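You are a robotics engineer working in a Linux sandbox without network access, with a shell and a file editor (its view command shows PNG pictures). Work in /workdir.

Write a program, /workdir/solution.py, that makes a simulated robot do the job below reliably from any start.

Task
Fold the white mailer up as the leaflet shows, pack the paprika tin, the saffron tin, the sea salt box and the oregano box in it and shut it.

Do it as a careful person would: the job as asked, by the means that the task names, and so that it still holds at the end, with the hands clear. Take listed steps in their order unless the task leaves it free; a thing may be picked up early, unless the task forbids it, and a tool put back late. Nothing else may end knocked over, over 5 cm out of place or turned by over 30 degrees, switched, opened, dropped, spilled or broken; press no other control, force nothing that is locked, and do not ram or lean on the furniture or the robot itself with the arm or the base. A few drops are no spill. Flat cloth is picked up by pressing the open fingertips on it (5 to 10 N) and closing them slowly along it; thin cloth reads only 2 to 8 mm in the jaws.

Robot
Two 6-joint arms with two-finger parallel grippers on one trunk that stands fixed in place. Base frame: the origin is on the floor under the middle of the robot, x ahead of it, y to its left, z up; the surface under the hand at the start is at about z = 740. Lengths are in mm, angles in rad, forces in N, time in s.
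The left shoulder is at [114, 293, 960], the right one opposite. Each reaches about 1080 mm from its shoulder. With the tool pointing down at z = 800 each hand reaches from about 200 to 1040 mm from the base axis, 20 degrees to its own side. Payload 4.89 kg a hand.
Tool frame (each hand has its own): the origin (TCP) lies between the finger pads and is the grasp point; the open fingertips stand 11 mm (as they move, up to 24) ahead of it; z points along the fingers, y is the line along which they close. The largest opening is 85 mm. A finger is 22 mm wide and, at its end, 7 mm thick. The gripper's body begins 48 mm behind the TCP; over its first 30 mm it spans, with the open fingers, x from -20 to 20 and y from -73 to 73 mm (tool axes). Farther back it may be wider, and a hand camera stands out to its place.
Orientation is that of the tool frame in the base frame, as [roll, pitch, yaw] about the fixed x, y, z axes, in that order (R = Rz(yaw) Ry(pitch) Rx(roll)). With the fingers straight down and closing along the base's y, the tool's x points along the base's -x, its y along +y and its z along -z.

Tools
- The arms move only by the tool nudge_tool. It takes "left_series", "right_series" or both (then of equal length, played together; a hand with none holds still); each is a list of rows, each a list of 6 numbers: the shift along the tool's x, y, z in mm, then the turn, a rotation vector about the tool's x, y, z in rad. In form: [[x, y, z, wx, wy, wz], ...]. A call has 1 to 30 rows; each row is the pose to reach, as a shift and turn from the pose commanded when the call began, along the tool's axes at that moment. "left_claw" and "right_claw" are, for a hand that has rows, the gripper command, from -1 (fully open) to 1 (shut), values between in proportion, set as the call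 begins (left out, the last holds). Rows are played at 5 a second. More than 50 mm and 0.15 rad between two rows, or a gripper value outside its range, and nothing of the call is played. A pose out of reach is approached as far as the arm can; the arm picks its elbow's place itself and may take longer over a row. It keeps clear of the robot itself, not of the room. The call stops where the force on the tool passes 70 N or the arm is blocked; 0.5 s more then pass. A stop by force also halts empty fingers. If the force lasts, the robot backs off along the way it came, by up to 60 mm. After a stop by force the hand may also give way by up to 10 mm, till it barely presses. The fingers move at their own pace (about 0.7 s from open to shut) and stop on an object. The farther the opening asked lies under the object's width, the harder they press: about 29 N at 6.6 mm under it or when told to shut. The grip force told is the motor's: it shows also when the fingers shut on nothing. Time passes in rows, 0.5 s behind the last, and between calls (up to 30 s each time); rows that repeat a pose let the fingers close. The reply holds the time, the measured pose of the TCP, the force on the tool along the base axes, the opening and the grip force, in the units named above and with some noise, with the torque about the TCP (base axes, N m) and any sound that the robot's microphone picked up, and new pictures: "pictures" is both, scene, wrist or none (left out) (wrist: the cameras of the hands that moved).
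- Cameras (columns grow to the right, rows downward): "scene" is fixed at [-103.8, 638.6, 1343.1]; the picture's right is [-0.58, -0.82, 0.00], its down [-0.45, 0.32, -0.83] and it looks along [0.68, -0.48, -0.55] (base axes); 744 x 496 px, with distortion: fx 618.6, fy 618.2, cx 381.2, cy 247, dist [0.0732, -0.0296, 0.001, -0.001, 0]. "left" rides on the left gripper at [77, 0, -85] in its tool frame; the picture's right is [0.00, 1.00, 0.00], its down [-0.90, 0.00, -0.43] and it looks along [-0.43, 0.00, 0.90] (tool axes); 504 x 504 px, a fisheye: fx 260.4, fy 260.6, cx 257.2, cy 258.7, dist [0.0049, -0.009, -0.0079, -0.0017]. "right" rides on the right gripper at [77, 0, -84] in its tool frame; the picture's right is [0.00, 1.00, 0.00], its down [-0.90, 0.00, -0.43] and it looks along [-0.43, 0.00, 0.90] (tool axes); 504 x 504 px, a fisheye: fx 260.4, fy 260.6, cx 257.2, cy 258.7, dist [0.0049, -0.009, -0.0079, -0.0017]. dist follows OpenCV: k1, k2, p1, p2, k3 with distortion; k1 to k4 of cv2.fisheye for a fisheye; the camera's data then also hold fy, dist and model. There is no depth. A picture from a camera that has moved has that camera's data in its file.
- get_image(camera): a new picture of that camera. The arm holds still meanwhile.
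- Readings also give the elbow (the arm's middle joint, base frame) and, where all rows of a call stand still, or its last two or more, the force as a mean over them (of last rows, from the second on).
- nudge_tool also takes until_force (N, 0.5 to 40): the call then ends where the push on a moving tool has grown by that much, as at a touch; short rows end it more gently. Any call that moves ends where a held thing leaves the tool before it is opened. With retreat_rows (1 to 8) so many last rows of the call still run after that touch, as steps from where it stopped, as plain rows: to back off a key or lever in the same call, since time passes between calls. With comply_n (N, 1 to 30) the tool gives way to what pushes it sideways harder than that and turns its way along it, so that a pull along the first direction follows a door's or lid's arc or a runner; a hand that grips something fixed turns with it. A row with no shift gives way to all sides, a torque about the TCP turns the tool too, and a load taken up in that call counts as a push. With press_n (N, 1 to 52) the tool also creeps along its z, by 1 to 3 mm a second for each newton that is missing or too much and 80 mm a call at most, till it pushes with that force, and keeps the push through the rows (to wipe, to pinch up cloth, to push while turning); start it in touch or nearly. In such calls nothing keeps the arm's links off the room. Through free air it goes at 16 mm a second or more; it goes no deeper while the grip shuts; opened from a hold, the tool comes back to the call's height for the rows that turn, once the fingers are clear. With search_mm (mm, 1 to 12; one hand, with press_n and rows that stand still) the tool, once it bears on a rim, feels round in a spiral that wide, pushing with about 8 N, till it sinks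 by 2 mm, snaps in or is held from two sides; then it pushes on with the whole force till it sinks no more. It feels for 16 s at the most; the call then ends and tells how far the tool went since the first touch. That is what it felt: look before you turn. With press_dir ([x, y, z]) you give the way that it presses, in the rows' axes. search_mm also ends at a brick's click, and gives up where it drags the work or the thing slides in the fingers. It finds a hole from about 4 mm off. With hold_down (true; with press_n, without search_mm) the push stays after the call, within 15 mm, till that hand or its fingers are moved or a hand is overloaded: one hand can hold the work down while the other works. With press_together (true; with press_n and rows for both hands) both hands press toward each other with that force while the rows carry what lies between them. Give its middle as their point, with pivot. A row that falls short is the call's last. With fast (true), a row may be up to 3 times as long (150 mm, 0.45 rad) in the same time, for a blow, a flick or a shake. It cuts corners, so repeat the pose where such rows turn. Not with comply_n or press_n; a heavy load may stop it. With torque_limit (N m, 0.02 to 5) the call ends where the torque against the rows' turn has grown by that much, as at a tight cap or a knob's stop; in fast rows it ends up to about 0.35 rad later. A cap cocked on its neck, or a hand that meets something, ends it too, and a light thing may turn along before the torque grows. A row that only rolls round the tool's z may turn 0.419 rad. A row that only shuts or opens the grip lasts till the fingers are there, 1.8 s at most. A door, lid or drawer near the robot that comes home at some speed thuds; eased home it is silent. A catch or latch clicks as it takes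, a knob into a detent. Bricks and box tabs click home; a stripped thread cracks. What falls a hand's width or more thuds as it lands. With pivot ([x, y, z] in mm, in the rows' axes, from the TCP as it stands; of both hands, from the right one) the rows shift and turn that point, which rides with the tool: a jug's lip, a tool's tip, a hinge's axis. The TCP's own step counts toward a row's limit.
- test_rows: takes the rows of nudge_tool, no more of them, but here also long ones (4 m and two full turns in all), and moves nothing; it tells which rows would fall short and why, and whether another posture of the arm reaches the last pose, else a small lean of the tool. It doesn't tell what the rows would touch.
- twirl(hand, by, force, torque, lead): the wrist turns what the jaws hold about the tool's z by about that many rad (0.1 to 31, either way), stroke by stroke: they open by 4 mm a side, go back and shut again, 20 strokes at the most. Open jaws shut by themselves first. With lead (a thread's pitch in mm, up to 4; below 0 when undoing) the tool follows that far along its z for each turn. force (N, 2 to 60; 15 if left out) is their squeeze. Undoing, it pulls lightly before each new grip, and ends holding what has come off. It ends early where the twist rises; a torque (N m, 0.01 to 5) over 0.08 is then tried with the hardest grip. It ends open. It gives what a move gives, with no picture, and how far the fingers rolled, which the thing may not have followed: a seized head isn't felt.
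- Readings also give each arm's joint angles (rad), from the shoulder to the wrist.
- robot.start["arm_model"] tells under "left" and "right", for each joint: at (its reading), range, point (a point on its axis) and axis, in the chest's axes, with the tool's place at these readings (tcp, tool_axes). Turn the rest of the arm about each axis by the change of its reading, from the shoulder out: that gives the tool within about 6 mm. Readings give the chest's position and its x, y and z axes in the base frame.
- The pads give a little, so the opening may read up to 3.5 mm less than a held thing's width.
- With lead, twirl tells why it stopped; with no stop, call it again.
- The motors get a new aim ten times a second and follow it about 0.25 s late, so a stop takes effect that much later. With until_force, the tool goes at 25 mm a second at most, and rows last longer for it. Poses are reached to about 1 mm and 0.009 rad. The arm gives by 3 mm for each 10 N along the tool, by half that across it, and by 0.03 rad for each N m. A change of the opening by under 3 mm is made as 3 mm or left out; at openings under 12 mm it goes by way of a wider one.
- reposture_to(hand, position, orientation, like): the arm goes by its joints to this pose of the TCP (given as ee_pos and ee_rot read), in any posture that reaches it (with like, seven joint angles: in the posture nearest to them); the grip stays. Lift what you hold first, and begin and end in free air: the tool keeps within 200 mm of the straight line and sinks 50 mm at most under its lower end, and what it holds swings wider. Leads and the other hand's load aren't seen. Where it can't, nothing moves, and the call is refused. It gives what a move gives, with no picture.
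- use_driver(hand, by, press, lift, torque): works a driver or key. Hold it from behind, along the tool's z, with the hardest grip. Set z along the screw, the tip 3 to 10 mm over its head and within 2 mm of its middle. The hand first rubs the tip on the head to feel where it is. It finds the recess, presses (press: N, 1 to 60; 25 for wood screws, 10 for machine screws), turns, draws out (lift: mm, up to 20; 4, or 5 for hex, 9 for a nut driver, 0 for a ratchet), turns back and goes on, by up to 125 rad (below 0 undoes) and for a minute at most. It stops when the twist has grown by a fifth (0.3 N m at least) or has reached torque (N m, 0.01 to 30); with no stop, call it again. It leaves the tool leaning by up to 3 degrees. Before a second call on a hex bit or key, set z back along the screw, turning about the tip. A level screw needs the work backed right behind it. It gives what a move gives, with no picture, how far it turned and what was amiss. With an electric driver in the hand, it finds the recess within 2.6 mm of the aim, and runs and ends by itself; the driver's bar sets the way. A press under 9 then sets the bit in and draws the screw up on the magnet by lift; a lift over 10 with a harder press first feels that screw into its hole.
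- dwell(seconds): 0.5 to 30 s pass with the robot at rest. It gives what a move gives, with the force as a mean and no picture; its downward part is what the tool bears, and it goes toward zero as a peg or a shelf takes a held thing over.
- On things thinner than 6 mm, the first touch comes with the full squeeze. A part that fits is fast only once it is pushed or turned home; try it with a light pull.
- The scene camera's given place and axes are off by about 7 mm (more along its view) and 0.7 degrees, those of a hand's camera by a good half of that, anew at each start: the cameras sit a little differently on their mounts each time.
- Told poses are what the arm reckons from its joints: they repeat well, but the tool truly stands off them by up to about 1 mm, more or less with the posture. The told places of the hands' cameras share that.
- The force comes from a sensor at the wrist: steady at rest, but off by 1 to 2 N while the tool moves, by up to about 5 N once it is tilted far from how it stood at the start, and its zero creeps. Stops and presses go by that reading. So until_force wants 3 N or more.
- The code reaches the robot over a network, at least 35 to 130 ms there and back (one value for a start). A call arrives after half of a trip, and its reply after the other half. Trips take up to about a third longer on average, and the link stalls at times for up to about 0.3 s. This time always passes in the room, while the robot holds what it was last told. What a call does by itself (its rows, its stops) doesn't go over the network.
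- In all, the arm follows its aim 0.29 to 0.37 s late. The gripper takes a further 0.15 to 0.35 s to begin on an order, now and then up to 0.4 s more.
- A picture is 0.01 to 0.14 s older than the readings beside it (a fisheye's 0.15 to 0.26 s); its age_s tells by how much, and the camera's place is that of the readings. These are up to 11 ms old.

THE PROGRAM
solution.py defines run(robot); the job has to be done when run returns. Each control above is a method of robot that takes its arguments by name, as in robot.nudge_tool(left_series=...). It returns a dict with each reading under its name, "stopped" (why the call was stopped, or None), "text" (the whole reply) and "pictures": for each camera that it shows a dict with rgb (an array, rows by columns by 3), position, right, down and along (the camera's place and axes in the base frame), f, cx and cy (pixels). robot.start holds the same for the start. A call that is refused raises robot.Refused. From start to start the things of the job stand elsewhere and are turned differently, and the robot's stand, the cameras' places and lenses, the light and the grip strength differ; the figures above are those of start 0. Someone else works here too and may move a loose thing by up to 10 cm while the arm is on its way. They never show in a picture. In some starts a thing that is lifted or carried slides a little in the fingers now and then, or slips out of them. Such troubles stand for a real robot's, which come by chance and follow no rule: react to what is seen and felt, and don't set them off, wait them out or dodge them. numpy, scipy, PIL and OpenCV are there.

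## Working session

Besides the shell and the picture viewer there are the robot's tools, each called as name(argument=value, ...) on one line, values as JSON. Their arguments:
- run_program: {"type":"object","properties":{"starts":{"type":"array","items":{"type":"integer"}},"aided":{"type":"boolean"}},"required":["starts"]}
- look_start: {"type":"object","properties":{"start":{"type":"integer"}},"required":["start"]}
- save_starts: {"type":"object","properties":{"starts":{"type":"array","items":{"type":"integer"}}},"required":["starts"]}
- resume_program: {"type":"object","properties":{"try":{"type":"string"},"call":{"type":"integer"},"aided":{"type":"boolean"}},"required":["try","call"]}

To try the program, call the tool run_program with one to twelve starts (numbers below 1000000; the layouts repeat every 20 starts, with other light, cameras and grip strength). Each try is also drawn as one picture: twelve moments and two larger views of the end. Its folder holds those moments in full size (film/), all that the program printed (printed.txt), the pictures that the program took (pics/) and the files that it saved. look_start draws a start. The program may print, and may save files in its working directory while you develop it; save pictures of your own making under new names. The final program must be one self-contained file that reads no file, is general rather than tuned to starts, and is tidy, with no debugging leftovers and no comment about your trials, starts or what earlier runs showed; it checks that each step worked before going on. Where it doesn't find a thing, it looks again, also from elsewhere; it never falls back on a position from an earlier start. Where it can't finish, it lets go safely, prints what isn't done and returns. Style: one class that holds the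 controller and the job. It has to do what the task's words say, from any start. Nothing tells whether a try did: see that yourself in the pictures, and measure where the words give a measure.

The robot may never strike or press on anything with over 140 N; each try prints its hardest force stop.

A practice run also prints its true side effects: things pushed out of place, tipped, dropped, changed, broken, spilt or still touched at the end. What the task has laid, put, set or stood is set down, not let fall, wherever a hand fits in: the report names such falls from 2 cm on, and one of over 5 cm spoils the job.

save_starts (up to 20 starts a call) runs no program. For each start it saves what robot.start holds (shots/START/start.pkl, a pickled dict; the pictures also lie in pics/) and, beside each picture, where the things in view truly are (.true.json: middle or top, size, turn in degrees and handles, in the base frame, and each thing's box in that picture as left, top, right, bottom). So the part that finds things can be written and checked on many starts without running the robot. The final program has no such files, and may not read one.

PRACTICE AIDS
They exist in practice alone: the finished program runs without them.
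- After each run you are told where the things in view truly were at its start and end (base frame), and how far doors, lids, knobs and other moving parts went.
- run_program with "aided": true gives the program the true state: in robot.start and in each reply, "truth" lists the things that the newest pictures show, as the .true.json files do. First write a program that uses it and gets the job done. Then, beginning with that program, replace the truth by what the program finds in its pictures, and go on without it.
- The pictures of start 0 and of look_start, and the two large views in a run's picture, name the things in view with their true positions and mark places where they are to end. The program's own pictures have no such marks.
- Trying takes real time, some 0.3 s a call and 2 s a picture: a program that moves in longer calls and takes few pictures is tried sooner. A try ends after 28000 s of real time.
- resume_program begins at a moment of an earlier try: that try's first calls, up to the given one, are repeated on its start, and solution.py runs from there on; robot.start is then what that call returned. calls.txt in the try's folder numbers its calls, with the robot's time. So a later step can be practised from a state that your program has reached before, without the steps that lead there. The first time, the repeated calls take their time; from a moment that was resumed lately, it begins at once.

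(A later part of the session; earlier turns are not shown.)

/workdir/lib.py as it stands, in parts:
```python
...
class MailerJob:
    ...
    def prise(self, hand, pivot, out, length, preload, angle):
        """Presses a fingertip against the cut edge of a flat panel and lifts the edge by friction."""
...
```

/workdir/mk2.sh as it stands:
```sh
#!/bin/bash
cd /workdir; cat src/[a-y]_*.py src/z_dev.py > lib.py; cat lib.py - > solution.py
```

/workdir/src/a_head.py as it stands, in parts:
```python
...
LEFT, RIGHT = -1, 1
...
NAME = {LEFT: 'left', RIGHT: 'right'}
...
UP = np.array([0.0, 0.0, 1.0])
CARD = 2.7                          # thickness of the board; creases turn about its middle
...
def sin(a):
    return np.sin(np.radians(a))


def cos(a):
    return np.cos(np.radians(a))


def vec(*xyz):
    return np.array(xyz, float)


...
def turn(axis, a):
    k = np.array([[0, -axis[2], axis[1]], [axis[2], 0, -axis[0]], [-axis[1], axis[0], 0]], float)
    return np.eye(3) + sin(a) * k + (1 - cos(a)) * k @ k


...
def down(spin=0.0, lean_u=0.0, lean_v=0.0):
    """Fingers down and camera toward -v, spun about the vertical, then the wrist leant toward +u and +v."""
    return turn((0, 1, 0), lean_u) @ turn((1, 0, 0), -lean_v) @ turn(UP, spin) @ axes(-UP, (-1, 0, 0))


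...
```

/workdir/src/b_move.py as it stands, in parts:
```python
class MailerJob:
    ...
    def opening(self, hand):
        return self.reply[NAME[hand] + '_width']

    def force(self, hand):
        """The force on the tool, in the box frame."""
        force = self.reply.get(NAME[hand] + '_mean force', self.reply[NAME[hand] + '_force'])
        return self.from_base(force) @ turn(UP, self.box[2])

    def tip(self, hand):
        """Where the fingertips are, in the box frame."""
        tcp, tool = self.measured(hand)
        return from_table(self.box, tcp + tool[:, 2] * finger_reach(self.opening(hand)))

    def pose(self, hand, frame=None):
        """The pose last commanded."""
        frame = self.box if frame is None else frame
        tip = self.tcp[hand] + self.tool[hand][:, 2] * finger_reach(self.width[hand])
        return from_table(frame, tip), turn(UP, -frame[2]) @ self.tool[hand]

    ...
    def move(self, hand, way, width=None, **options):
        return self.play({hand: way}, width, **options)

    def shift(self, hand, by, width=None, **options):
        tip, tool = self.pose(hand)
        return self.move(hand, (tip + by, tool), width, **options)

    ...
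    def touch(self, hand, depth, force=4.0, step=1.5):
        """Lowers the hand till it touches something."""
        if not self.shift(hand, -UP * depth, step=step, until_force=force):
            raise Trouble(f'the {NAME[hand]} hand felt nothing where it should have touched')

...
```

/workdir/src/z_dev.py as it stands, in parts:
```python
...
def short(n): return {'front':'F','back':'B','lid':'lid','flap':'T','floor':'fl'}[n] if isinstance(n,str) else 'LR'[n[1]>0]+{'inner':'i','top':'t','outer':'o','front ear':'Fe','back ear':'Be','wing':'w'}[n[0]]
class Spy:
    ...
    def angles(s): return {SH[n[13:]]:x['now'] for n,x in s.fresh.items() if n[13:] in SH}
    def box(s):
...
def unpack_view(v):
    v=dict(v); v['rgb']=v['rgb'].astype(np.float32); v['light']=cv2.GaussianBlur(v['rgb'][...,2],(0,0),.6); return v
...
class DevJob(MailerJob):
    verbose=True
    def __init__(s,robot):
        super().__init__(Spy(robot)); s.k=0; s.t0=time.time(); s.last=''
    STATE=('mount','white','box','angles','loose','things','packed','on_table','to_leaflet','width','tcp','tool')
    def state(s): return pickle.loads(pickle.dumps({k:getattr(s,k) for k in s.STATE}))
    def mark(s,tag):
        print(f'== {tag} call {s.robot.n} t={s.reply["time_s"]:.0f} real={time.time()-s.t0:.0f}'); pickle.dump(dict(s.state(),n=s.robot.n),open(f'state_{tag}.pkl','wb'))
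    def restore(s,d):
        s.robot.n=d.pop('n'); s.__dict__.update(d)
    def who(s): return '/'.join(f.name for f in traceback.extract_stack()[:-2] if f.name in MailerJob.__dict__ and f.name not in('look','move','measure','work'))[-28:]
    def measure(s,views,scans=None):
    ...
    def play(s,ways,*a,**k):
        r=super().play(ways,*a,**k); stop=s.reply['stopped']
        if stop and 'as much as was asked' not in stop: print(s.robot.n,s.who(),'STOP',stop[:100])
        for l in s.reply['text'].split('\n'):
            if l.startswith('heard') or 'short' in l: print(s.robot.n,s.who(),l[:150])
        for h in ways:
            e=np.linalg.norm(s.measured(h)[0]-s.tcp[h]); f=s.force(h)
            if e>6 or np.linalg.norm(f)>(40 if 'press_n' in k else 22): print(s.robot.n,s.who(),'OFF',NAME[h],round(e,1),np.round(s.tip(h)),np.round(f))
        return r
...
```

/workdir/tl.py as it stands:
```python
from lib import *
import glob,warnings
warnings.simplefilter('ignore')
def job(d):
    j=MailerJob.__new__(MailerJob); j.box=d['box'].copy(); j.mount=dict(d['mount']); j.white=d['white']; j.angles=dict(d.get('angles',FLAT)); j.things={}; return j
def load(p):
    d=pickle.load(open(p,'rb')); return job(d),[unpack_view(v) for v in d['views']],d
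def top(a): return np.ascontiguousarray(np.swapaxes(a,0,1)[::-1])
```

```bash
cd /workdir && python3 - <<'EOF'
s=open('src/z_dev.py').read()
s=s.replace('''        for h in ways:
            e=''','''        if any(w in s.who() for w in s.trace):
            if s.peek: s.robot.get_image(camera=NAME[list(ways)[0]])
            print('  ',s.robot.n,s.who()[-14:],*[f"{NAME[h][0]} {','.join(f'{x:.1f}' for x in s.tip(h))} F {','.join(f'{x:.1f}' for x in s.force(h))} w{s.opening(h):.0f}" for h in ways],*[f'{short(n)}={v:.0f}' for n,v in s.robot.angles().items() if short(n) in s.peek])
        for h in ways:
            e=''').replace("    verbose=True","    trace=(); peek=()")
s=s.replace('''    def restore(s,d):
        s.robot.n=d.pop('n'); s.__dict__.update(d)''','''    def restore(s,blob):
        import zlib,base64
        d=pickle.loads(zlib.decompress(base64.b64decode(blob))); s.robot.n=d.pop('n'); s.__dict__.update(d); return s''')
open('src/z_dev.py','w').write(s)
EOF
cat > blob.py <<'EOF'
"""blob.py run file  -> prints BLOB=... for a resume at that state (measure dumps are re-measured)"""
import sys,zlib,base64
from tl import *
run,f=sys.argv[1:3]; run=glob.glob(f'runs/{run}*')[0]; d=pickle.load(open(f'{run}/{f}.pkl','rb'))
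if 'views' in d:
    j=MailerJob.__new__(MailerJob); j.__dict__.update(d); j.measure([unpack_view(v) for v in d['views']],d['scans'])
    d={k:getattr(j,k) for k in DevJob.STATE}; d['n']=int(f[1:])
print("BLOB=%r"%base64.b64encode(zlib.compress(pickle.dumps(d))).decode()); print('call',d['n'],file=sys.stderr)
EOF
./mk2.sh </dev/null; python3 blob.py 041 m068 > v/blob; (cat v/blob; cat <<'EOF'
def run(robot):
    j=DevJob(robot).restore(BLOB); j.trace=('prise',); j.peek=('F',)
    j.prise(RIGHT,(12,-51.5),(0,-1),53.2,13,50)
EOF
) | ./mk2.sh
```

```text
call 68
```

resume_program(try="041_start0", call=68, aided=true)

```text
start 0: the program ran to its end; ended at 139 s after 14 calls; force stops 0; side effects: kit box is still touched; picture: runs/042_start0/film.png
truly, at the start (base frame, mm): white mailer middle [468.0, 108.0, 741.0], turned -96.0 degrees; paprika tin middle [585.0, 433.0, 749.0], turned -142.0 degrees; white mailer inside top [472.0, 107.0, 743.0], turned -96.0 degrees; saffron tin middle [560.0, -94.0, 748.0], turned -84.0 degrees; sea salt box middle [543.0, -170.0, 749.0], turned 179.0 degrees; oregano box middle [397.0, 443.0, 749.0], turned 154.0 degrees; white mailer left inner wall middle [488.0, 281.0, 741.0], turned to -0.0 degrees (shut 90.0, open 0.0); white mailer left wall top middle [484.0, 252.0, 741.0], turned to -0.0 degrees (shut 90.0, open 0.0); white mailer right back ear middle [532.0, -7.0, 741.0], turned to 0.0 degrees (shut 90.0, open 0.0); white mailer right lid wing middle [612.0, -5.0, 741.0], turned to 0.0 degrees (shut 90.0, open 0.0); white mailer left outer wall middle [481.0, 222.0, 741.0], turned to -0.0 degrees (shut 90.0, open 0.0); white mailer left front ear middle [404.0, 223.0, 741.0], turned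 to -0.0 degrees (shut 90.0, open 0.0); white mailer right outer wall middle [455.0, -6.0, 741.0], turned to -0.0 degrees (shut 90.0, open 0.0); white mailer right wall top middle [452.0, -36.0, 741.0], turned to -0.0 degrees (shut 90.0, open 0.0); white mailer right inner wall middle [449.0, -65.0, 741.0], turned to -0.0 degrees (shut 90.0, open 0.0); white mailer back wall middle [546.0, 99.0, 741.0], turned to -0.0 degrees (shut 90.0, open 0.0)
truly, at the end (base frame, mm): white mailer middle [462.0, 9.0, 741.0], turned -91.0 degrees; paprika tin middle [585.0, 433.0, 749.0], turned -142.0 degrees; white mailer inside top [466.0, 9.0, 743.0], turned -91.0 degrees; saffron tin middle [699.0, -189.0, 748.0], turned 0.0 degrees; sea salt box middle [592.0, -208.0, 749.0], turned 179.0 degrees; oregano box middle [397.0, 443.0, 749.0], turned 154.0 degrees; white mailer back wall middle [540.0, 8.0, 741.0], turned to 0.0 degrees (shut 90.0, open 0.0); white mailer front wall middle [385.0, 10.0, 741.0], turned to -0.0 degrees (shut 90.0, open 0.0); white mailer left outer wall middle [464.0, 124.0, 742.0], turned to 0.1 degrees (shut 90.0, open 0.0); white mailer left back ear middle [540.0, 115.0, 742.0], turned to 0.1 degrees (shut 90.0, open 0.0); white mailer right front ear middle [385.0, -97.0, 742.0], turned to 0.0 degrees (shut 90.0, open 0.0); white mailer right outer wall middle [461.0, -106.0, 741.0], turned to 0.0 degrees (shut 90.0, open 0.0); white mailer right back ear middle [538.0, -99.0, 742.0], turned to 0.1 degrees (shut 90.0, open 0.0); white mailer lid middle [617.0, 7.0, 742.0], turned to -0.0 degrees (shut 90.0, open 0.0); white mailer left wall top middle [464.0, 154.0, 742.0], turned to -0.0 degrees (shut 90.0, open 0.0); white mailer left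 front ear middle [387.0, 117.0, 741.0], turned to 0.0 degrees (shut 90.0, open 0.0)
truly, parts that move: white mailer left inner wall turns from 90 (shut) to 0 (open) degrees: -0 at the start, -0 to -0 on the way, -0 at the end; white mailer left wall top turns from 90 (shut) to 0 (open) degrees: -0 at the start, -0 to -0 on the way, -0 at the end; white mailer right back ear turns from 90 (shut) to 0 (open) degrees: 0 at the start, 0 to 0.1 on the way, 0.1 at the end; white mailer right lid wing turns from 90 (shut) to 0 (open) degrees: 0 at the start, 0 to 0.3 on the way, 0.3 at the end; white mailer left outer wall turns from 90 (shut) to 0 (open) degrees: -0 at the start, -0 to 0.1 on the way, 0.1 at the end; white mailer left front ear turns from 90 (shut) to 0 (open) degrees: -0 at the start, -0 to -0 on the way, 0 at the end; white mailer right outer wall turns from 90 (shut) to 0 (open) degrees: -0 at the start, -0 to -0 on the way, 0 at the end; white mailer right wall top turns from 90 (shut) to 0 (open) degrees: -0 at the start, -0 to 1.3 on the way, 1.1 at the end
   70 prise r 13.1,-121.4,4.0 F -0.2,0.2,0.2 w0 F=0
   72 se/touch/shift r 12.9,-122.1,-0.0 F 0.2,0.3,0.1 w0 F=0
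   74 prise r 13.2,-115.0,0.6 F 0.2,-8.3,0.7 w0 F=-0
   76 prise/shift r 13.2,-114.4,0.4 F 1.0,-10.8,1.5 w0 F=-0
   78 prise/shift r 13.3,-114.1,0.4 F 0.8,-11.7,1.7 w0 F=-0
   80 prise r 12.7,-92.9,38.3 F 0.2,0.0,-0.3 w0 F=-0
   82 prise r 13.0,-121.4,32.6 F 0.1,0.4,0.2 w0 F=-0
```

```bash
cd /workdir; cat > v/exp.py <<'EOF'
def trial(j,h,N,rises,wait=0,pivot=(12,-51.5),out=(0,-1),length=53.2,extra=0,pk='front',spin=0,lean=0):
    hand=RIGHT; pivot,out=vec(*pivot,0),vec(*out,0); tool=turn((-out[1],out[0],0),lean)@down(np.degrees(np.arctan2(out[0],-out[1]))+spin); half=7 if spin else 11
    j.robot.get_image(camera='right'); j.box=j.robot.box()
    beside=pivot+out*(length+half+6)
    j.move(hand,[(beside+UP*z,tool) for z in (20,5)],0,rest=2); idle=j.force(hand)
    j.touch(hand,9,force=3,step=.7); z0=j.pose(hand)[0][2]
    start,lead=j.pose(hand)[0]-out*6+UP*h,N*.3
    j.move(hand,[(start+out*5,tool),(start-out*lead,tool)],step=3,rest=2)
    for _ in range(3):
        f=j.force(hand)-idle
        if -1.5<f@out-N<2.5: break
        more=np.clip((N-f@out)*.35,-3,3); lead+=more; j.shift(hand,-out*more,step=2,rest=2)
    o=f'h={h} N={N} z0={z0:.1f} z={j.tip(hand)[2]:.1f} F={f@out:.1f},{f[2]:.1f} lead={lead:.1f}'
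    crept=(j.tip(hand)-start)@out; radius,hinge=length-lead-crept,start+out*(crept-length)
    for R in rises:
        j.move(hand,[(hinge+out*((radius-extra*min(1,a/10))*cos(a)+CARD/2*sin(a))+UP*radius*sin(a),tool) for a in np.degrees(np.array(R)/length)],rest=2)
        f=j.force(hand)-idle; j.robot.get_image(camera='right'); a=j.robot.angles().get(pk,np.nan); t=j.tip(hand)
        o+=f' | {R[-1]}: z={t[2]:.1f} a={a:.1f} slip={t[2]-z0-length*sin(a):.1f} N={f@out*cos(a)+f[2]*sin(a):.1f} T={f@out*sin(a)-f[2]*cos(a):.1f}'
        if f@out<2: break
    print(o); j.shift(hand,out*14+UP*3,step=6); return a
EOF
(cat v/blob v/exp.py; cat <<'EOF'
def run(robot):
    j=DevJob(robot).restore(BLOB)
    j.move(RIGHT,(vec(12,-122,100),down()))
    trial(j,0.6,13,[[1],[2],[3],[4.5],[7]])
    trial(j,0,13,[[1],[2],[3],[4.5],[7]])
    trial(j,0,13,[[1,2.5,4.5,7]])
    trial(j,0,13,[[7]])
    trial(j,0,18,[[1,2.5,4.5,7]])
    trial(j,-1.5,13,[[2.5,5,8.5]])
EOF
) | ./mk2.sh
```

```text
(no output)
```

resume_program(try="041_start0", call=68, aided=true)

```text
start 0: the program ran to its end; ended at 198 s after 64 calls; force stops 0; side effects: kit box is still touched; picture: runs/043_start0/film.png
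truly, at the start (base frame, mm): white mailer middle [468.0, 108.0, 741.0], turned -96.0 degrees; paprika tin middle [585.0, 433.0, 749.0], turned -142.0 degrees; white mailer inside top [472.0, 107.0, 743.0], turned -96.0 degrees; saffron tin middle [560.0, -94.0, 748.0], turned -84.0 degrees; sea salt box middle [543.0, -170.0, 749.0], turned 179.0 degrees; oregano box middle [397.0, 443.0, 749.0], turned 154.0 degrees; white mailer left inner wall middle [488.0, 281.0, 741.0], turned to -0.0 degrees (shut 90.0, open 0.0); white mailer left wall top middle [484.0, 252.0, 741.0], turned to -0.0 degrees (shut 90.0, open 0.0); white mailer right back ear middle [532.0, -7.0, 741.0], turned to 0.0 degrees (shut 90.0, open 0.0); white mailer right lid wing middle [612.0, -5.0, 741.0], turned to 0.0 degrees (shut 90.0, open 0.0); white mailer left outer wall middle [481.0, 222.0, 741.0], turned to -0.0 degrees (shut 90.0, open 0.0); white mailer left front ear middle [404.0, 223.0, 741.0], turned to -0.0 degrees (shut 90.0, open 0.0); white mailer right outer wall middle [455.0, -6.0, 741.0], turned to -0.0 degrees (shut 90.0, open 0.0); white mailer right wall top middle [452.0, -36.0, 741.0], turned to -0.0 degrees (shut 90.0, open 0.0); white mailer right inner wall middle [449.0, -65.0, 741.0], turned to -0.0 degrees (shut 90.0, open 0.0); white mailer back wall middle [546.0, 99.0, 741.0], turned to -0.0 degrees (shut 90.0, open 0.0)
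truly, at the end (base frame, mm): white mailer middle [464.0, 8.0, 741.0], turned -90.0 degrees; paprika tin middle [585.0, 433.0, 749.0], turned -142.0 degrees; white mailer inside top [468.0, 8.0, 743.0], turned -90.0 degrees; saffron tin middle [699.0, -189.0, 748.0], turned 0.0 degrees; sea salt box middle [592.0, -208.0, 749.0], turned 179.0 degrees; oregano box middle [397.0, 443.0, 749.0], turned 154.0 degrees; white mailer front wall middle [387.0, 8.0, 742.0], turned to 0.3 degrees (shut 90.0, open 0.0); white mailer back wall middle [543.0, 8.0, 741.0], turned to 0.1 degrees (shut 90.0, open 0.0); white mailer left outer wall middle [465.0, 123.0, 742.0], turned to 0.1 degrees (shut 90.0, open 0.0); white mailer right front ear middle [387.0, -99.0, 742.0], turned to 0.0 degrees (shut 90.0, open 0.0); white mailer left back ear middle [541.0, 115.0, 742.0], turned to 0.1 degrees (shut 90.0, open 0.0); white mailer left front ear middle [388.0, 116.0, 742.0], turned to 0.0 degrees (shut 90.0, open 0.0); white mailer right outer wall middle [464.0, -107.0, 742.0], turned to 0.1 degrees (shut 90.0, open 0.0); white mailer right back ear middle [541.0, -99.0, 742.0], turned to 0.1 degrees (shut 90.0, open 0.0); white mailer lid middle [619.0, 8.0, 742.0], turned to -0.0 degrees (shut 90.0, open 0.0); white mailer left wall top middle [465.0, 153.0, 742.0], turned to -0.0 degrees (shut 90.0, open 0.0)
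truly, parts that move: white mailer left inner wall turns from 90 (shut) to 0 (open) degrees: -0 at the start, -0 to -0 on the way, -0 at the end; white mailer left wall top turns from 90 (shut) to 0 (open) degrees: -0 at the start, -0 to -0 on the way, -0 at the end; white mailer right back ear turns from 90 (shut) to 0 (open) degrees: 0 at the start, 0 to 0.1 on the way, 0.1 at the end; white mailer right lid wing turns from 90 (shut) to 0 (open) degrees: 0 at the start, 0 to 0 on the way, 0 at the end; white mailer left outer wall turns from 90 (shut) to 0 (open) degrees: -0 at the start, -0 to 0.1 on the way, 0.1 at the end; white mailer left front ear turns from 90 (shut) to 0 (open) degrees: -0 at the start, -0 to -0 on the way, 0 at the end; white mailer right outer wall turns from 90 (shut) to 0 (open) degrees: -0 at the start, -0 to 0.1 on the way, 0.1 at the end; white mailer right wall top turns from 90 (shut) to 0 (open) degrees: -0 at the start, -0 to -0 on the way, -0 at the end
h=0.6 N=13 z0=-0.1 z=0.5 F=13.1,3.8 lead=6.3 | 1: z=0.6 a=-0.0 slip=0.7 N=11.6 T=-0.9 | 2: z=1.1 a=0.6 slip=0.6 N=9.6 T=0.7 | 3: z=2.5 a=2.2 slip=0.6 N=9.2 T=1.3 | 4.5: z=4.0 a=3.5 slip=0.9 N=9.1 T=1.6 | 7: z=5.8 a=5.6 slip=0.7 N=8.2 T=2.8
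h=0 N=13 z0=-0.2 z=-0.1 F=11.6,1.9 lead=3.9 | 1: z=-0.1 a=0.2 slip=-0.1 N=11.8 T=-0.9 | 2: z=0.1 a=0.5 slip=-0.2 N=11.2 T=1.0 | 3: z=1.5 a=1.9 slip=-0.1 N=8.7 T=1.4 | 4.5: z=2.5 a=3.1 slip=-0.2 N=8.4 T=1.7 | 7: z=4.6 a=5.1 slip=0.1 N=7.3 T=2.6
h=0 N=13 z0=-0.3 z=-0.2 F=12.0,2.1 lead=3.9 | 7: z=4.6 a=5.7 slip=-0.4 N=11.4 T=2.6
h=0 N=13 z0=-0.3 z=-0.0 F=14.4,2.5 lead=6.1 | 7: z=4.7 a=5.6 slip=-0.2 N=12.4 T=2.0
h=0 N=18 z0=-0.1 z=-0.0 F=18.0,3.7 lead=7.4 | 7: z=4.2 a=5.1 slip=-0.4 N=14.9 T=2.3
h=-1.5 N=13 z0=-0.0 z=-0.1 F=12.8,6.3 lead=3.9 | 8.5: z=4.9 a=5.9 slip=-0.6 N=9.5 T=3.0
```

```bash
cd /workdir; ls; wc -l src/*; cat mk2.sh; cat src/a_head.py src/b_move.py
```

```text
blob.py
cam.py
dev.py
fit0.py
geo.py
lib.py
mk.sh
mk2.sh
mont.py
pics
runs
shots
solution.py
src
start0
t1.py
t2.py
t3.py
t4.py
t5.py
tl.py
v
  197 src/a_head.py
  131 src/b_move.py
  252 src/c_see.py
   97 src/d_survey.py
  168 src/e_things.py
  233 src/f_fold.py
  127 src/g_shut.py
   86 src/z_dev.py
 1291 total
#!/bin/bash
cd /workdir; cat src/[a-y]_*.py src/z_dev.py > lib.py; cat lib.py - > solution.py
"""Folds a roll-end mailer from its flat blank, packs four things in it and shuts it.

Lengths are in mm and angles in degrees. Two frames are used, both with z = 0 on the table top:
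  table frame: u to the robot's right, v ahead of it;
  box frame:   origin in the middle of the mailer's floor, u along its front wall, v toward its lid.
A pose is (point between the fingertips, tool axes as columns). A hand is named by the sign of u on its side.
"""
import re

import cv2
import numpy as np
from scipy.ndimage import distance_transform_edt, map_coordinates
from scipy.optimize import least_squares
from scipy.spatial.transform import Rotation

LEFT, RIGHT = -1, 1
HANDS = (LEFT, RIGHT)
NAME = {LEFT: 'left', RIGHT: 'right'}
TABLE_Z = 740.0
TABLE = np.zeros(3)                 # a frame is given as (u, v, turn) in the table frame
UP = np.array([0.0, 0.0, 1.0])
CARD = 2.7                          # thickness of the board; creases turn about its middle
GRIP_HEIGHT = 8.0                   # of the fingertips over the underside of a thing that they take
MAP_STEP = 4.0
MAP = np.stack(np.meshgrid(np.arange(-640, 640, MAP_STEP), np.arange(120, 1120, MAP_STEP), indexing='ij'), -1)

# name: length, width, height, and its place in the box (u, layer), in packing order
THINGS = {
    'paprika tin': (64, 40, 19, -26, 0),
    'saffron tin': (52, 36, 17, 29, 0),
    'sea salt box': (62, 40, 19, 29, 1),
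    'oregano box': (64, 40, 18, -26, 1),
}


def blank_panels():
    """name: (parent, point on the crease, outward direction, convex outline), all in the flat blank."""
    panels = {
        'floor': (None, None, None, [(-88.3, -51.5), (88.3, -51.5), (88.3, 51.5), (-88.3, 51.5)]),
        'front': ('floor', (0, -51.5), (0, -1), [(-85, -51.5), (-85, -104.7), (85, -104.7), (85, -51.5)]),
        'back': ('floor', (0, 51.5), (0, 1), [(-85, 51.5), (-85, 104.6), (85, 104.6), (85, 51.5)]),
        'lid': ('back', (0, 104.6), (0, 1), [(-77, 104.6), (-77, 204.2), (77, 204.2), (77, 104.6)]),
        'flap': ('lid', (0, 204.2), (0, 1), [(-72.7, 204.2), (-72.7, 234), (-67.5, 246.5), (-55, 251.7),
                                             (55, 251.7), (67.5, 246.5), (72.7, 234), (72.7, 204.2)]),
    }
    ear = [(85, 54.3), (128, 54.3), (132.6, 58.5), (132.6, 86.9), (107.5, 101.2), (85, 102.5)]
    for s in HANDS:
        for name, parent, outline in (
                ('outer', 'floor', [(88.3, -53.1), (141.2, -53.1), (141.2, 53.1), (88.3, 53.1)]),
                ('top', ('outer', s), [(141.2, -51), (148, -49), (148, 49), (141.2, 51)]),
                ('inner', ('top', s), [(148, -49), (199.6, -46.1), (199.6, 46.1), (148, 49)]),
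                ('back ear', 'back', ear),
                ('front ear', 'front', [(u, -v) for u, v in ear]),
                ('wing', 'lid', [(77, 107), (100, 117.5), (113, 132), (121.2, 150), (121.2, 182.5), (77, 197.7)])):
            panels[name, s] = (parent, (s * outline[0][0], 0), (s, 0), [(s * u, v) for u, v in outline])
    return panels


PANELS = blank_panels()
FLAT = {name: 0.0 for name in PANELS}
BALANCE = np.array([0.0, 48.0, 0.0])    # the flat blank's centre of mass


def sin(a):
    return np.sin(np.radians(a))


def cos(a):
    return np.cos(np.radians(a))


def vec(*xyz):
    return np.array(xyz, float)


def unit(a):
    return a / np.linalg.norm(a, axis=-1, keepdims=True)


def wrap(a, period=360):
    return (a + period / 2) % period - period / 2


def steps(a, b, size):
    """Evenly spaced values from just after a up to b."""
    return np.linspace(a, b, int(abs(b - a) / size) + 2)[1:]


def turn(axis, a):
    k = np.array([[0, -axis[2], axis[1]], [axis[2], 0, -axis[0]], [-axis[1], axis[0], 0]], float)
    return np.eye(3) + sin(a) * k + (1 - cos(a)) * k @ k


def axes(z, y):
    """Tool axes with the fingers along z, closing along y."""
    z, y = vec(*z), vec(*y)
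    return np.column_stack([np.cross(y, z), y, z])


def down(spin=0.0, lean_u=0.0, lean_v=0.0):
    """Fingers down and camera toward -v, spun about the vertical, then the wrist leant toward +u and +v."""
    return turn((0, 1, 0), lean_u) @ turn((1, 0, 0), -lean_v) @ turn(UP, spin) @ axes(-UP, (-1, 0, 0))


def to_table(frame, points):
    return np.asarray(points, float) @ turn(UP, frame[2]).T + (frame[0], frame[1], 0)


def from_table(frame, points):
    return (np.asarray(points, float) - (frame[0], frame[1], 0)) @ turn(UP, frame[2])


def fold(angles):
    """name: (rotation, shift) that takes each panel from the flat blank to its place at these crease angles."""
    placed = {'floor': (np.eye(3), np.zeros(3))}
    for name, (parent, point, out, _) in PANELS.items():
        if parent:
            rot, shift = placed[parent]
            own, pivot = turn((out[1], -out[0], 0), angles.get(name, 0)), vec(*point, CARD / 2)
            placed[name] = rot @ own, shift + rot @ (pivot - own @ pivot)
    return placed


def on_panel(name, angles, point, tool=np.eye(3)):
    """A pose given in the flat blank, carried along with a panel."""
    rot, shift = fold(angles)[name]
    return rot @ vec(*point) + shift, rot @ tool


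def finger_reach(width):
    """How far the fingertips stand ahead of the TCP at this opening."""
    return np.sqrt(57.5 ** 2 - (width / 2 - 5.7) ** 2) - 33.1


def rim_points():
    """Points along all panels' outlines in the flat blank: their panels' numbers, places and directions."""
    rims = []
    for number, (name, (_, _, _, outline)) in enumerate(PANELS.items()):
        for a, b in zip(outline, outline[1:] + outline[:1]):
            a, b = vec(*a, 0), vec(*b, 0)
            for k in np.linspace(0, 1, int(np.linalg.norm(b - a) / 4) + 1)[1:-1]:
                p = a + (b - a) * k
                if not (name == 'front' and abs(p[0]) < 13 or name[0] == 'inner' and abs(p[1]) < 12):   # notch, tab
                    rims.append((number, p, unit(b - a)))
    return tuple(map(np.array, zip(*rims)))


def panel_planes(outline):
    """The outward normals and offsets of the planes that bound a panel; its two faces come first."""
    corners = np.c_[outline, np.zeros(len(outline))]
    normals = unit(np.cross(np.roll(corners, -1, 0) - corners, UP))
    normals *= np.sign(((corners - corners.mean(0)) * normals).sum(1))[:, None]
    return np.vstack([UP, -UP, normals]), np.r_[CARD, 0, (normals * corners).sum(1)]


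RIM_PANEL, RIM_POINT, RIM_ALONG = rim_points()
PLANES = [panel_planes(panel[3]) for panel in PANELS.values()]


def place_rims(angles, numbers, flat):
    rots, shifts = map(np.array, zip(*fold(angles).values()))
    return np.einsum('nij,nj->ni', rots[numbers], flat) + shifts[numbers]


def cell(points):
    """The map's cells under these points, as an index."""
    index = np.round((np.asarray(points)[..., :2] - MAP[0, 0]) / MAP_STEP).astype(int)
    index = np.clip(index, 0, np.array(MAP.shape[:2]) - 1)
    return index[..., 0], index[..., 1]


def blobs(mask):
    """The convex outlines of a mask's patches, in cells, the largest first."""
    outlines = cv2.findContours(mask.astype(np.uint8), cv2.RETR_EXTERNAL, cv2.CHAIN_APPROX_SIMPLE)[0]
    return sorted((cv2.convexHull(outline) for outline in outlines), key=cv2.contourArea, reverse=True)


def patch(frame, half_u, half_v):
    """The map's cells that a rectangle covers."""
    local = (MAP - frame[:2]) @ turn(UP, frame[2])[:2, :2]
    return (abs(local[..., 0]) <= half_u) & (abs(local[..., 1]) <= half_v)


def overlap(a, size_a, b, size_b):
    """Whether two rectangles overlap, each given by its frame and its size along u and v."""
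    first, second = (((float(f[0]), float(f[1])), tuple(map(float, size)), float(f[2])) for f, size in ((a, size_a), (b, size_b)))
    return cv2.rotatedRectangleIntersection(first, second)[0] != cv2.INTERSECT_NONE


def distance_to(mask):
    return distance_transform_edt(~mask) * MAP_STEP if mask.any() else np.full(mask.shape, 1e3)


class Trouble(Exception):
    """A step did not work."""


class MailerJob:
    def __init__(self, robot):
        self.robot = robot
        self.reply = robot.start
        self.tcp, self.tool, self.width = {}, {}, {}        # as last commanded, in the table frame
        for hand in HANDS:
            self.take_measured(hand)
            self.width[hand] = min(85.0, self.opening(hand))
        self.mount = {hand: np.zeros(6) for hand in HANDS}  # each camera's turn (rad) and shift on its mount
        self.white = {hand: np.full(3, 200.0) for hand in HANDS}
        self.box = TABLE.copy()
        self.angles = dict(FLAT)
        self.loose = set()                                  # the creases that are neither flat nor locked
        self.on_table = self.to_leaflet = None              # maps of the distance to the table's edge and to the leaflet
        self.things = {}                                    # name: (u, v, turn of its long side), table frame
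        self.packed = []

    # ------------------------------------------------------------------ readings and moves

    @staticmethod
    def from_base(v, point=False):
        return vec(-v[1], v[0], v[2] - (TABLE_Z if point else 0))

    def measured(self, hand):
        rot = Rotation.from_euler('xyz', self.reply[NAME[hand] + '_ee_rot']).as_matrix()
        return self.from_base(self.reply[NAME[hand] + '_ee_pos'], True), turn(UP, 90) @ rot

    def take_measured(self, hand):
        self.tcp[hand], self.tool[hand] = self.measured(hand)

    def opening(self, hand):
        return self.reply[NAME[hand] + '_width']

    def force(self, hand):
        """The force on the tool, in the box frame."""
        force = self.reply.get(NAME[hand] + '_mean force', self.reply[NAME[hand] + '_force'])
        return self.from_base(force) @ turn(UP, self.box[2])

    def tip(self, hand):
        """Where the fingertips are, in the box frame."""
        tcp, tool = self.measured(hand)
        return from_table(self.box, tcp + tool[:, 2] * finger_reach(self.opening(hand)))

    def pose(self, hand, frame=None):
        """The pose last commanded."""
        frame = self.box if frame is None else frame
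        tip = self.tcp[hand] + self.tool[hand][:, 2] * finger_reach(self.width[hand])
        return from_table(frame, tip), turn(UP, -frame[2]) @ self.tool[hand]

    def plan_rows(self, ways, frame, step, rest):
        """TCP poses, as many for each hand, that lead through the hands' ways in even steps."""
        legs = max(len(way) for way in ways.values())
        rows = {hand: [(self.tcp[hand], self.tool[hand])] for hand in ways}
        for i in range(legs):
            goals = {}
            for hand, way in ways.items():
                tip, tool = way[min(i, len(way) - 1)]
                tool = turn(UP, frame[2]) @ tool
                p, r = rows[hand][-1]
                shift = to_table(frame, tip) - tool[:, 2] * finger_reach(self.width[hand]) - p
                goals[hand] = p, r, shift, Rotation.from_matrix(r.T @ tool).as_rotvec()
            n = max(int(max(np.linalg.norm(d) / step, np.linalg.norm(w) / 0.12)) + 1 for _, _, d, w in goals.values())
            for hand, (p, r, d, w) in goals.items():
                rows[hand] += [(p + d * k / n, r @ Rotation.from_rotvec(w * k / n).as_matrix()) for k in range(1, n + 1)]
        return {hand: way[1:] + way[-1:] * rest for hand, way in rows.items()}

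    def play(self, ways, width=None, frame=None, step=30.0, rest=1, carrying=False, **options):
        """Moves the hands along their ways (hand: pose or list of poses). Tells whether a touch or a slip ended it."""
        ways = {hand: way if isinstance(way, list) else [way] for hand, way in ways.items()}
        if width is not None:
            for hand in ways:
                self.width[hand] = width
                options[NAME[hand] + '_claw'] = float(1 - 2 * width / 85)
        rows = self.plan_rows(ways, self.box if frame is None else frame, step, rest)
        done, total = 0, len(next(iter(rows.values())))
        while done < total:
            for hand, way in rows.items():
                p0, r0 = self.tcp[hand], self.tool[hand]
                options[NAME[hand] + '_series'] = [
                    np.r_[r0.T @ (p - p0), Rotation.from_matrix(r0.T @ r).as_rotvec()].tolist() for p, r in way[done:done + 30]]
            try:
                self.reply = self.robot.nudge_tool(**options)
            except self.robot.Refused as refusal:
                raise Trouble(f'a move was refused: {refusal}')
            stop = self.reply['stopped']
            for hand, way in rows.items():
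                self.tcp[hand], self.tool[hand] = way[min(done + 30, total) - 1]
                if stop or 'press_n' in options:
                    self.take_measured(hand)
            if not stop:
                done += 30
            elif 'as much as was asked' in stop or (carrying and 'held thing' in stop):
                return True
            elif 'held thing' in stop and (row := re.search(r'row (\d+)', stop)):
                done += int(row.group(1))       # a panel has sprung out of the fingers, which does no harm
            else:
                raise Trouble(f'the arm was stopped: {stop}')
        return False

    def move(self, hand, way, width=None, **options):
        return self.play({hand: way}, width, **options)

    def shift(self, hand, by, width=None, **options):
        tip, tool = self.pose(hand)
        return self.move(hand, (tip + by, tool), width, **options)

    def grip(self, hand, width, rest=4):
        """Sets the opening; the fingertips keep their depth."""
        self.shift(hand, 0, width, rest=rest)

    def touch(self, hand, depth, force=4.0, step=1.5):
        """Lowers the hand till it touches something."""
        if not self.shift(hand, -UP * depth, step=step, until_force=force):
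            raise Trouble(f'the {NAME[hand]} hand felt nothing where it should have touched')

    def press(self, hand, force, rest=6, **options):
        tip, tool = self.pose(hand)
        self.move(hand, (tip, tool), rest=rest, press_n=force, press_dir=(-UP @ tool).tolist(), **options)

    def hold(self, hand, point, tool, force):
        """Comes down on the mailer with shut fingers and keeps it pressed to the table."""
        point = vec(*point)
        self.move(hand, [(vec(*point[:2], 120), tool), (point + UP * 8, tool)], 0)
        self.touch(hand, 16)
        self.press(hand, force, rest=8, hold_down=True)

    def release(self, hand, height=40):
        """Ends a push straight upward, so that the mailer is not dragged."""
        self.shift(hand, UP * height, step=10, rest=2)
        self.take_measured(hand)
```

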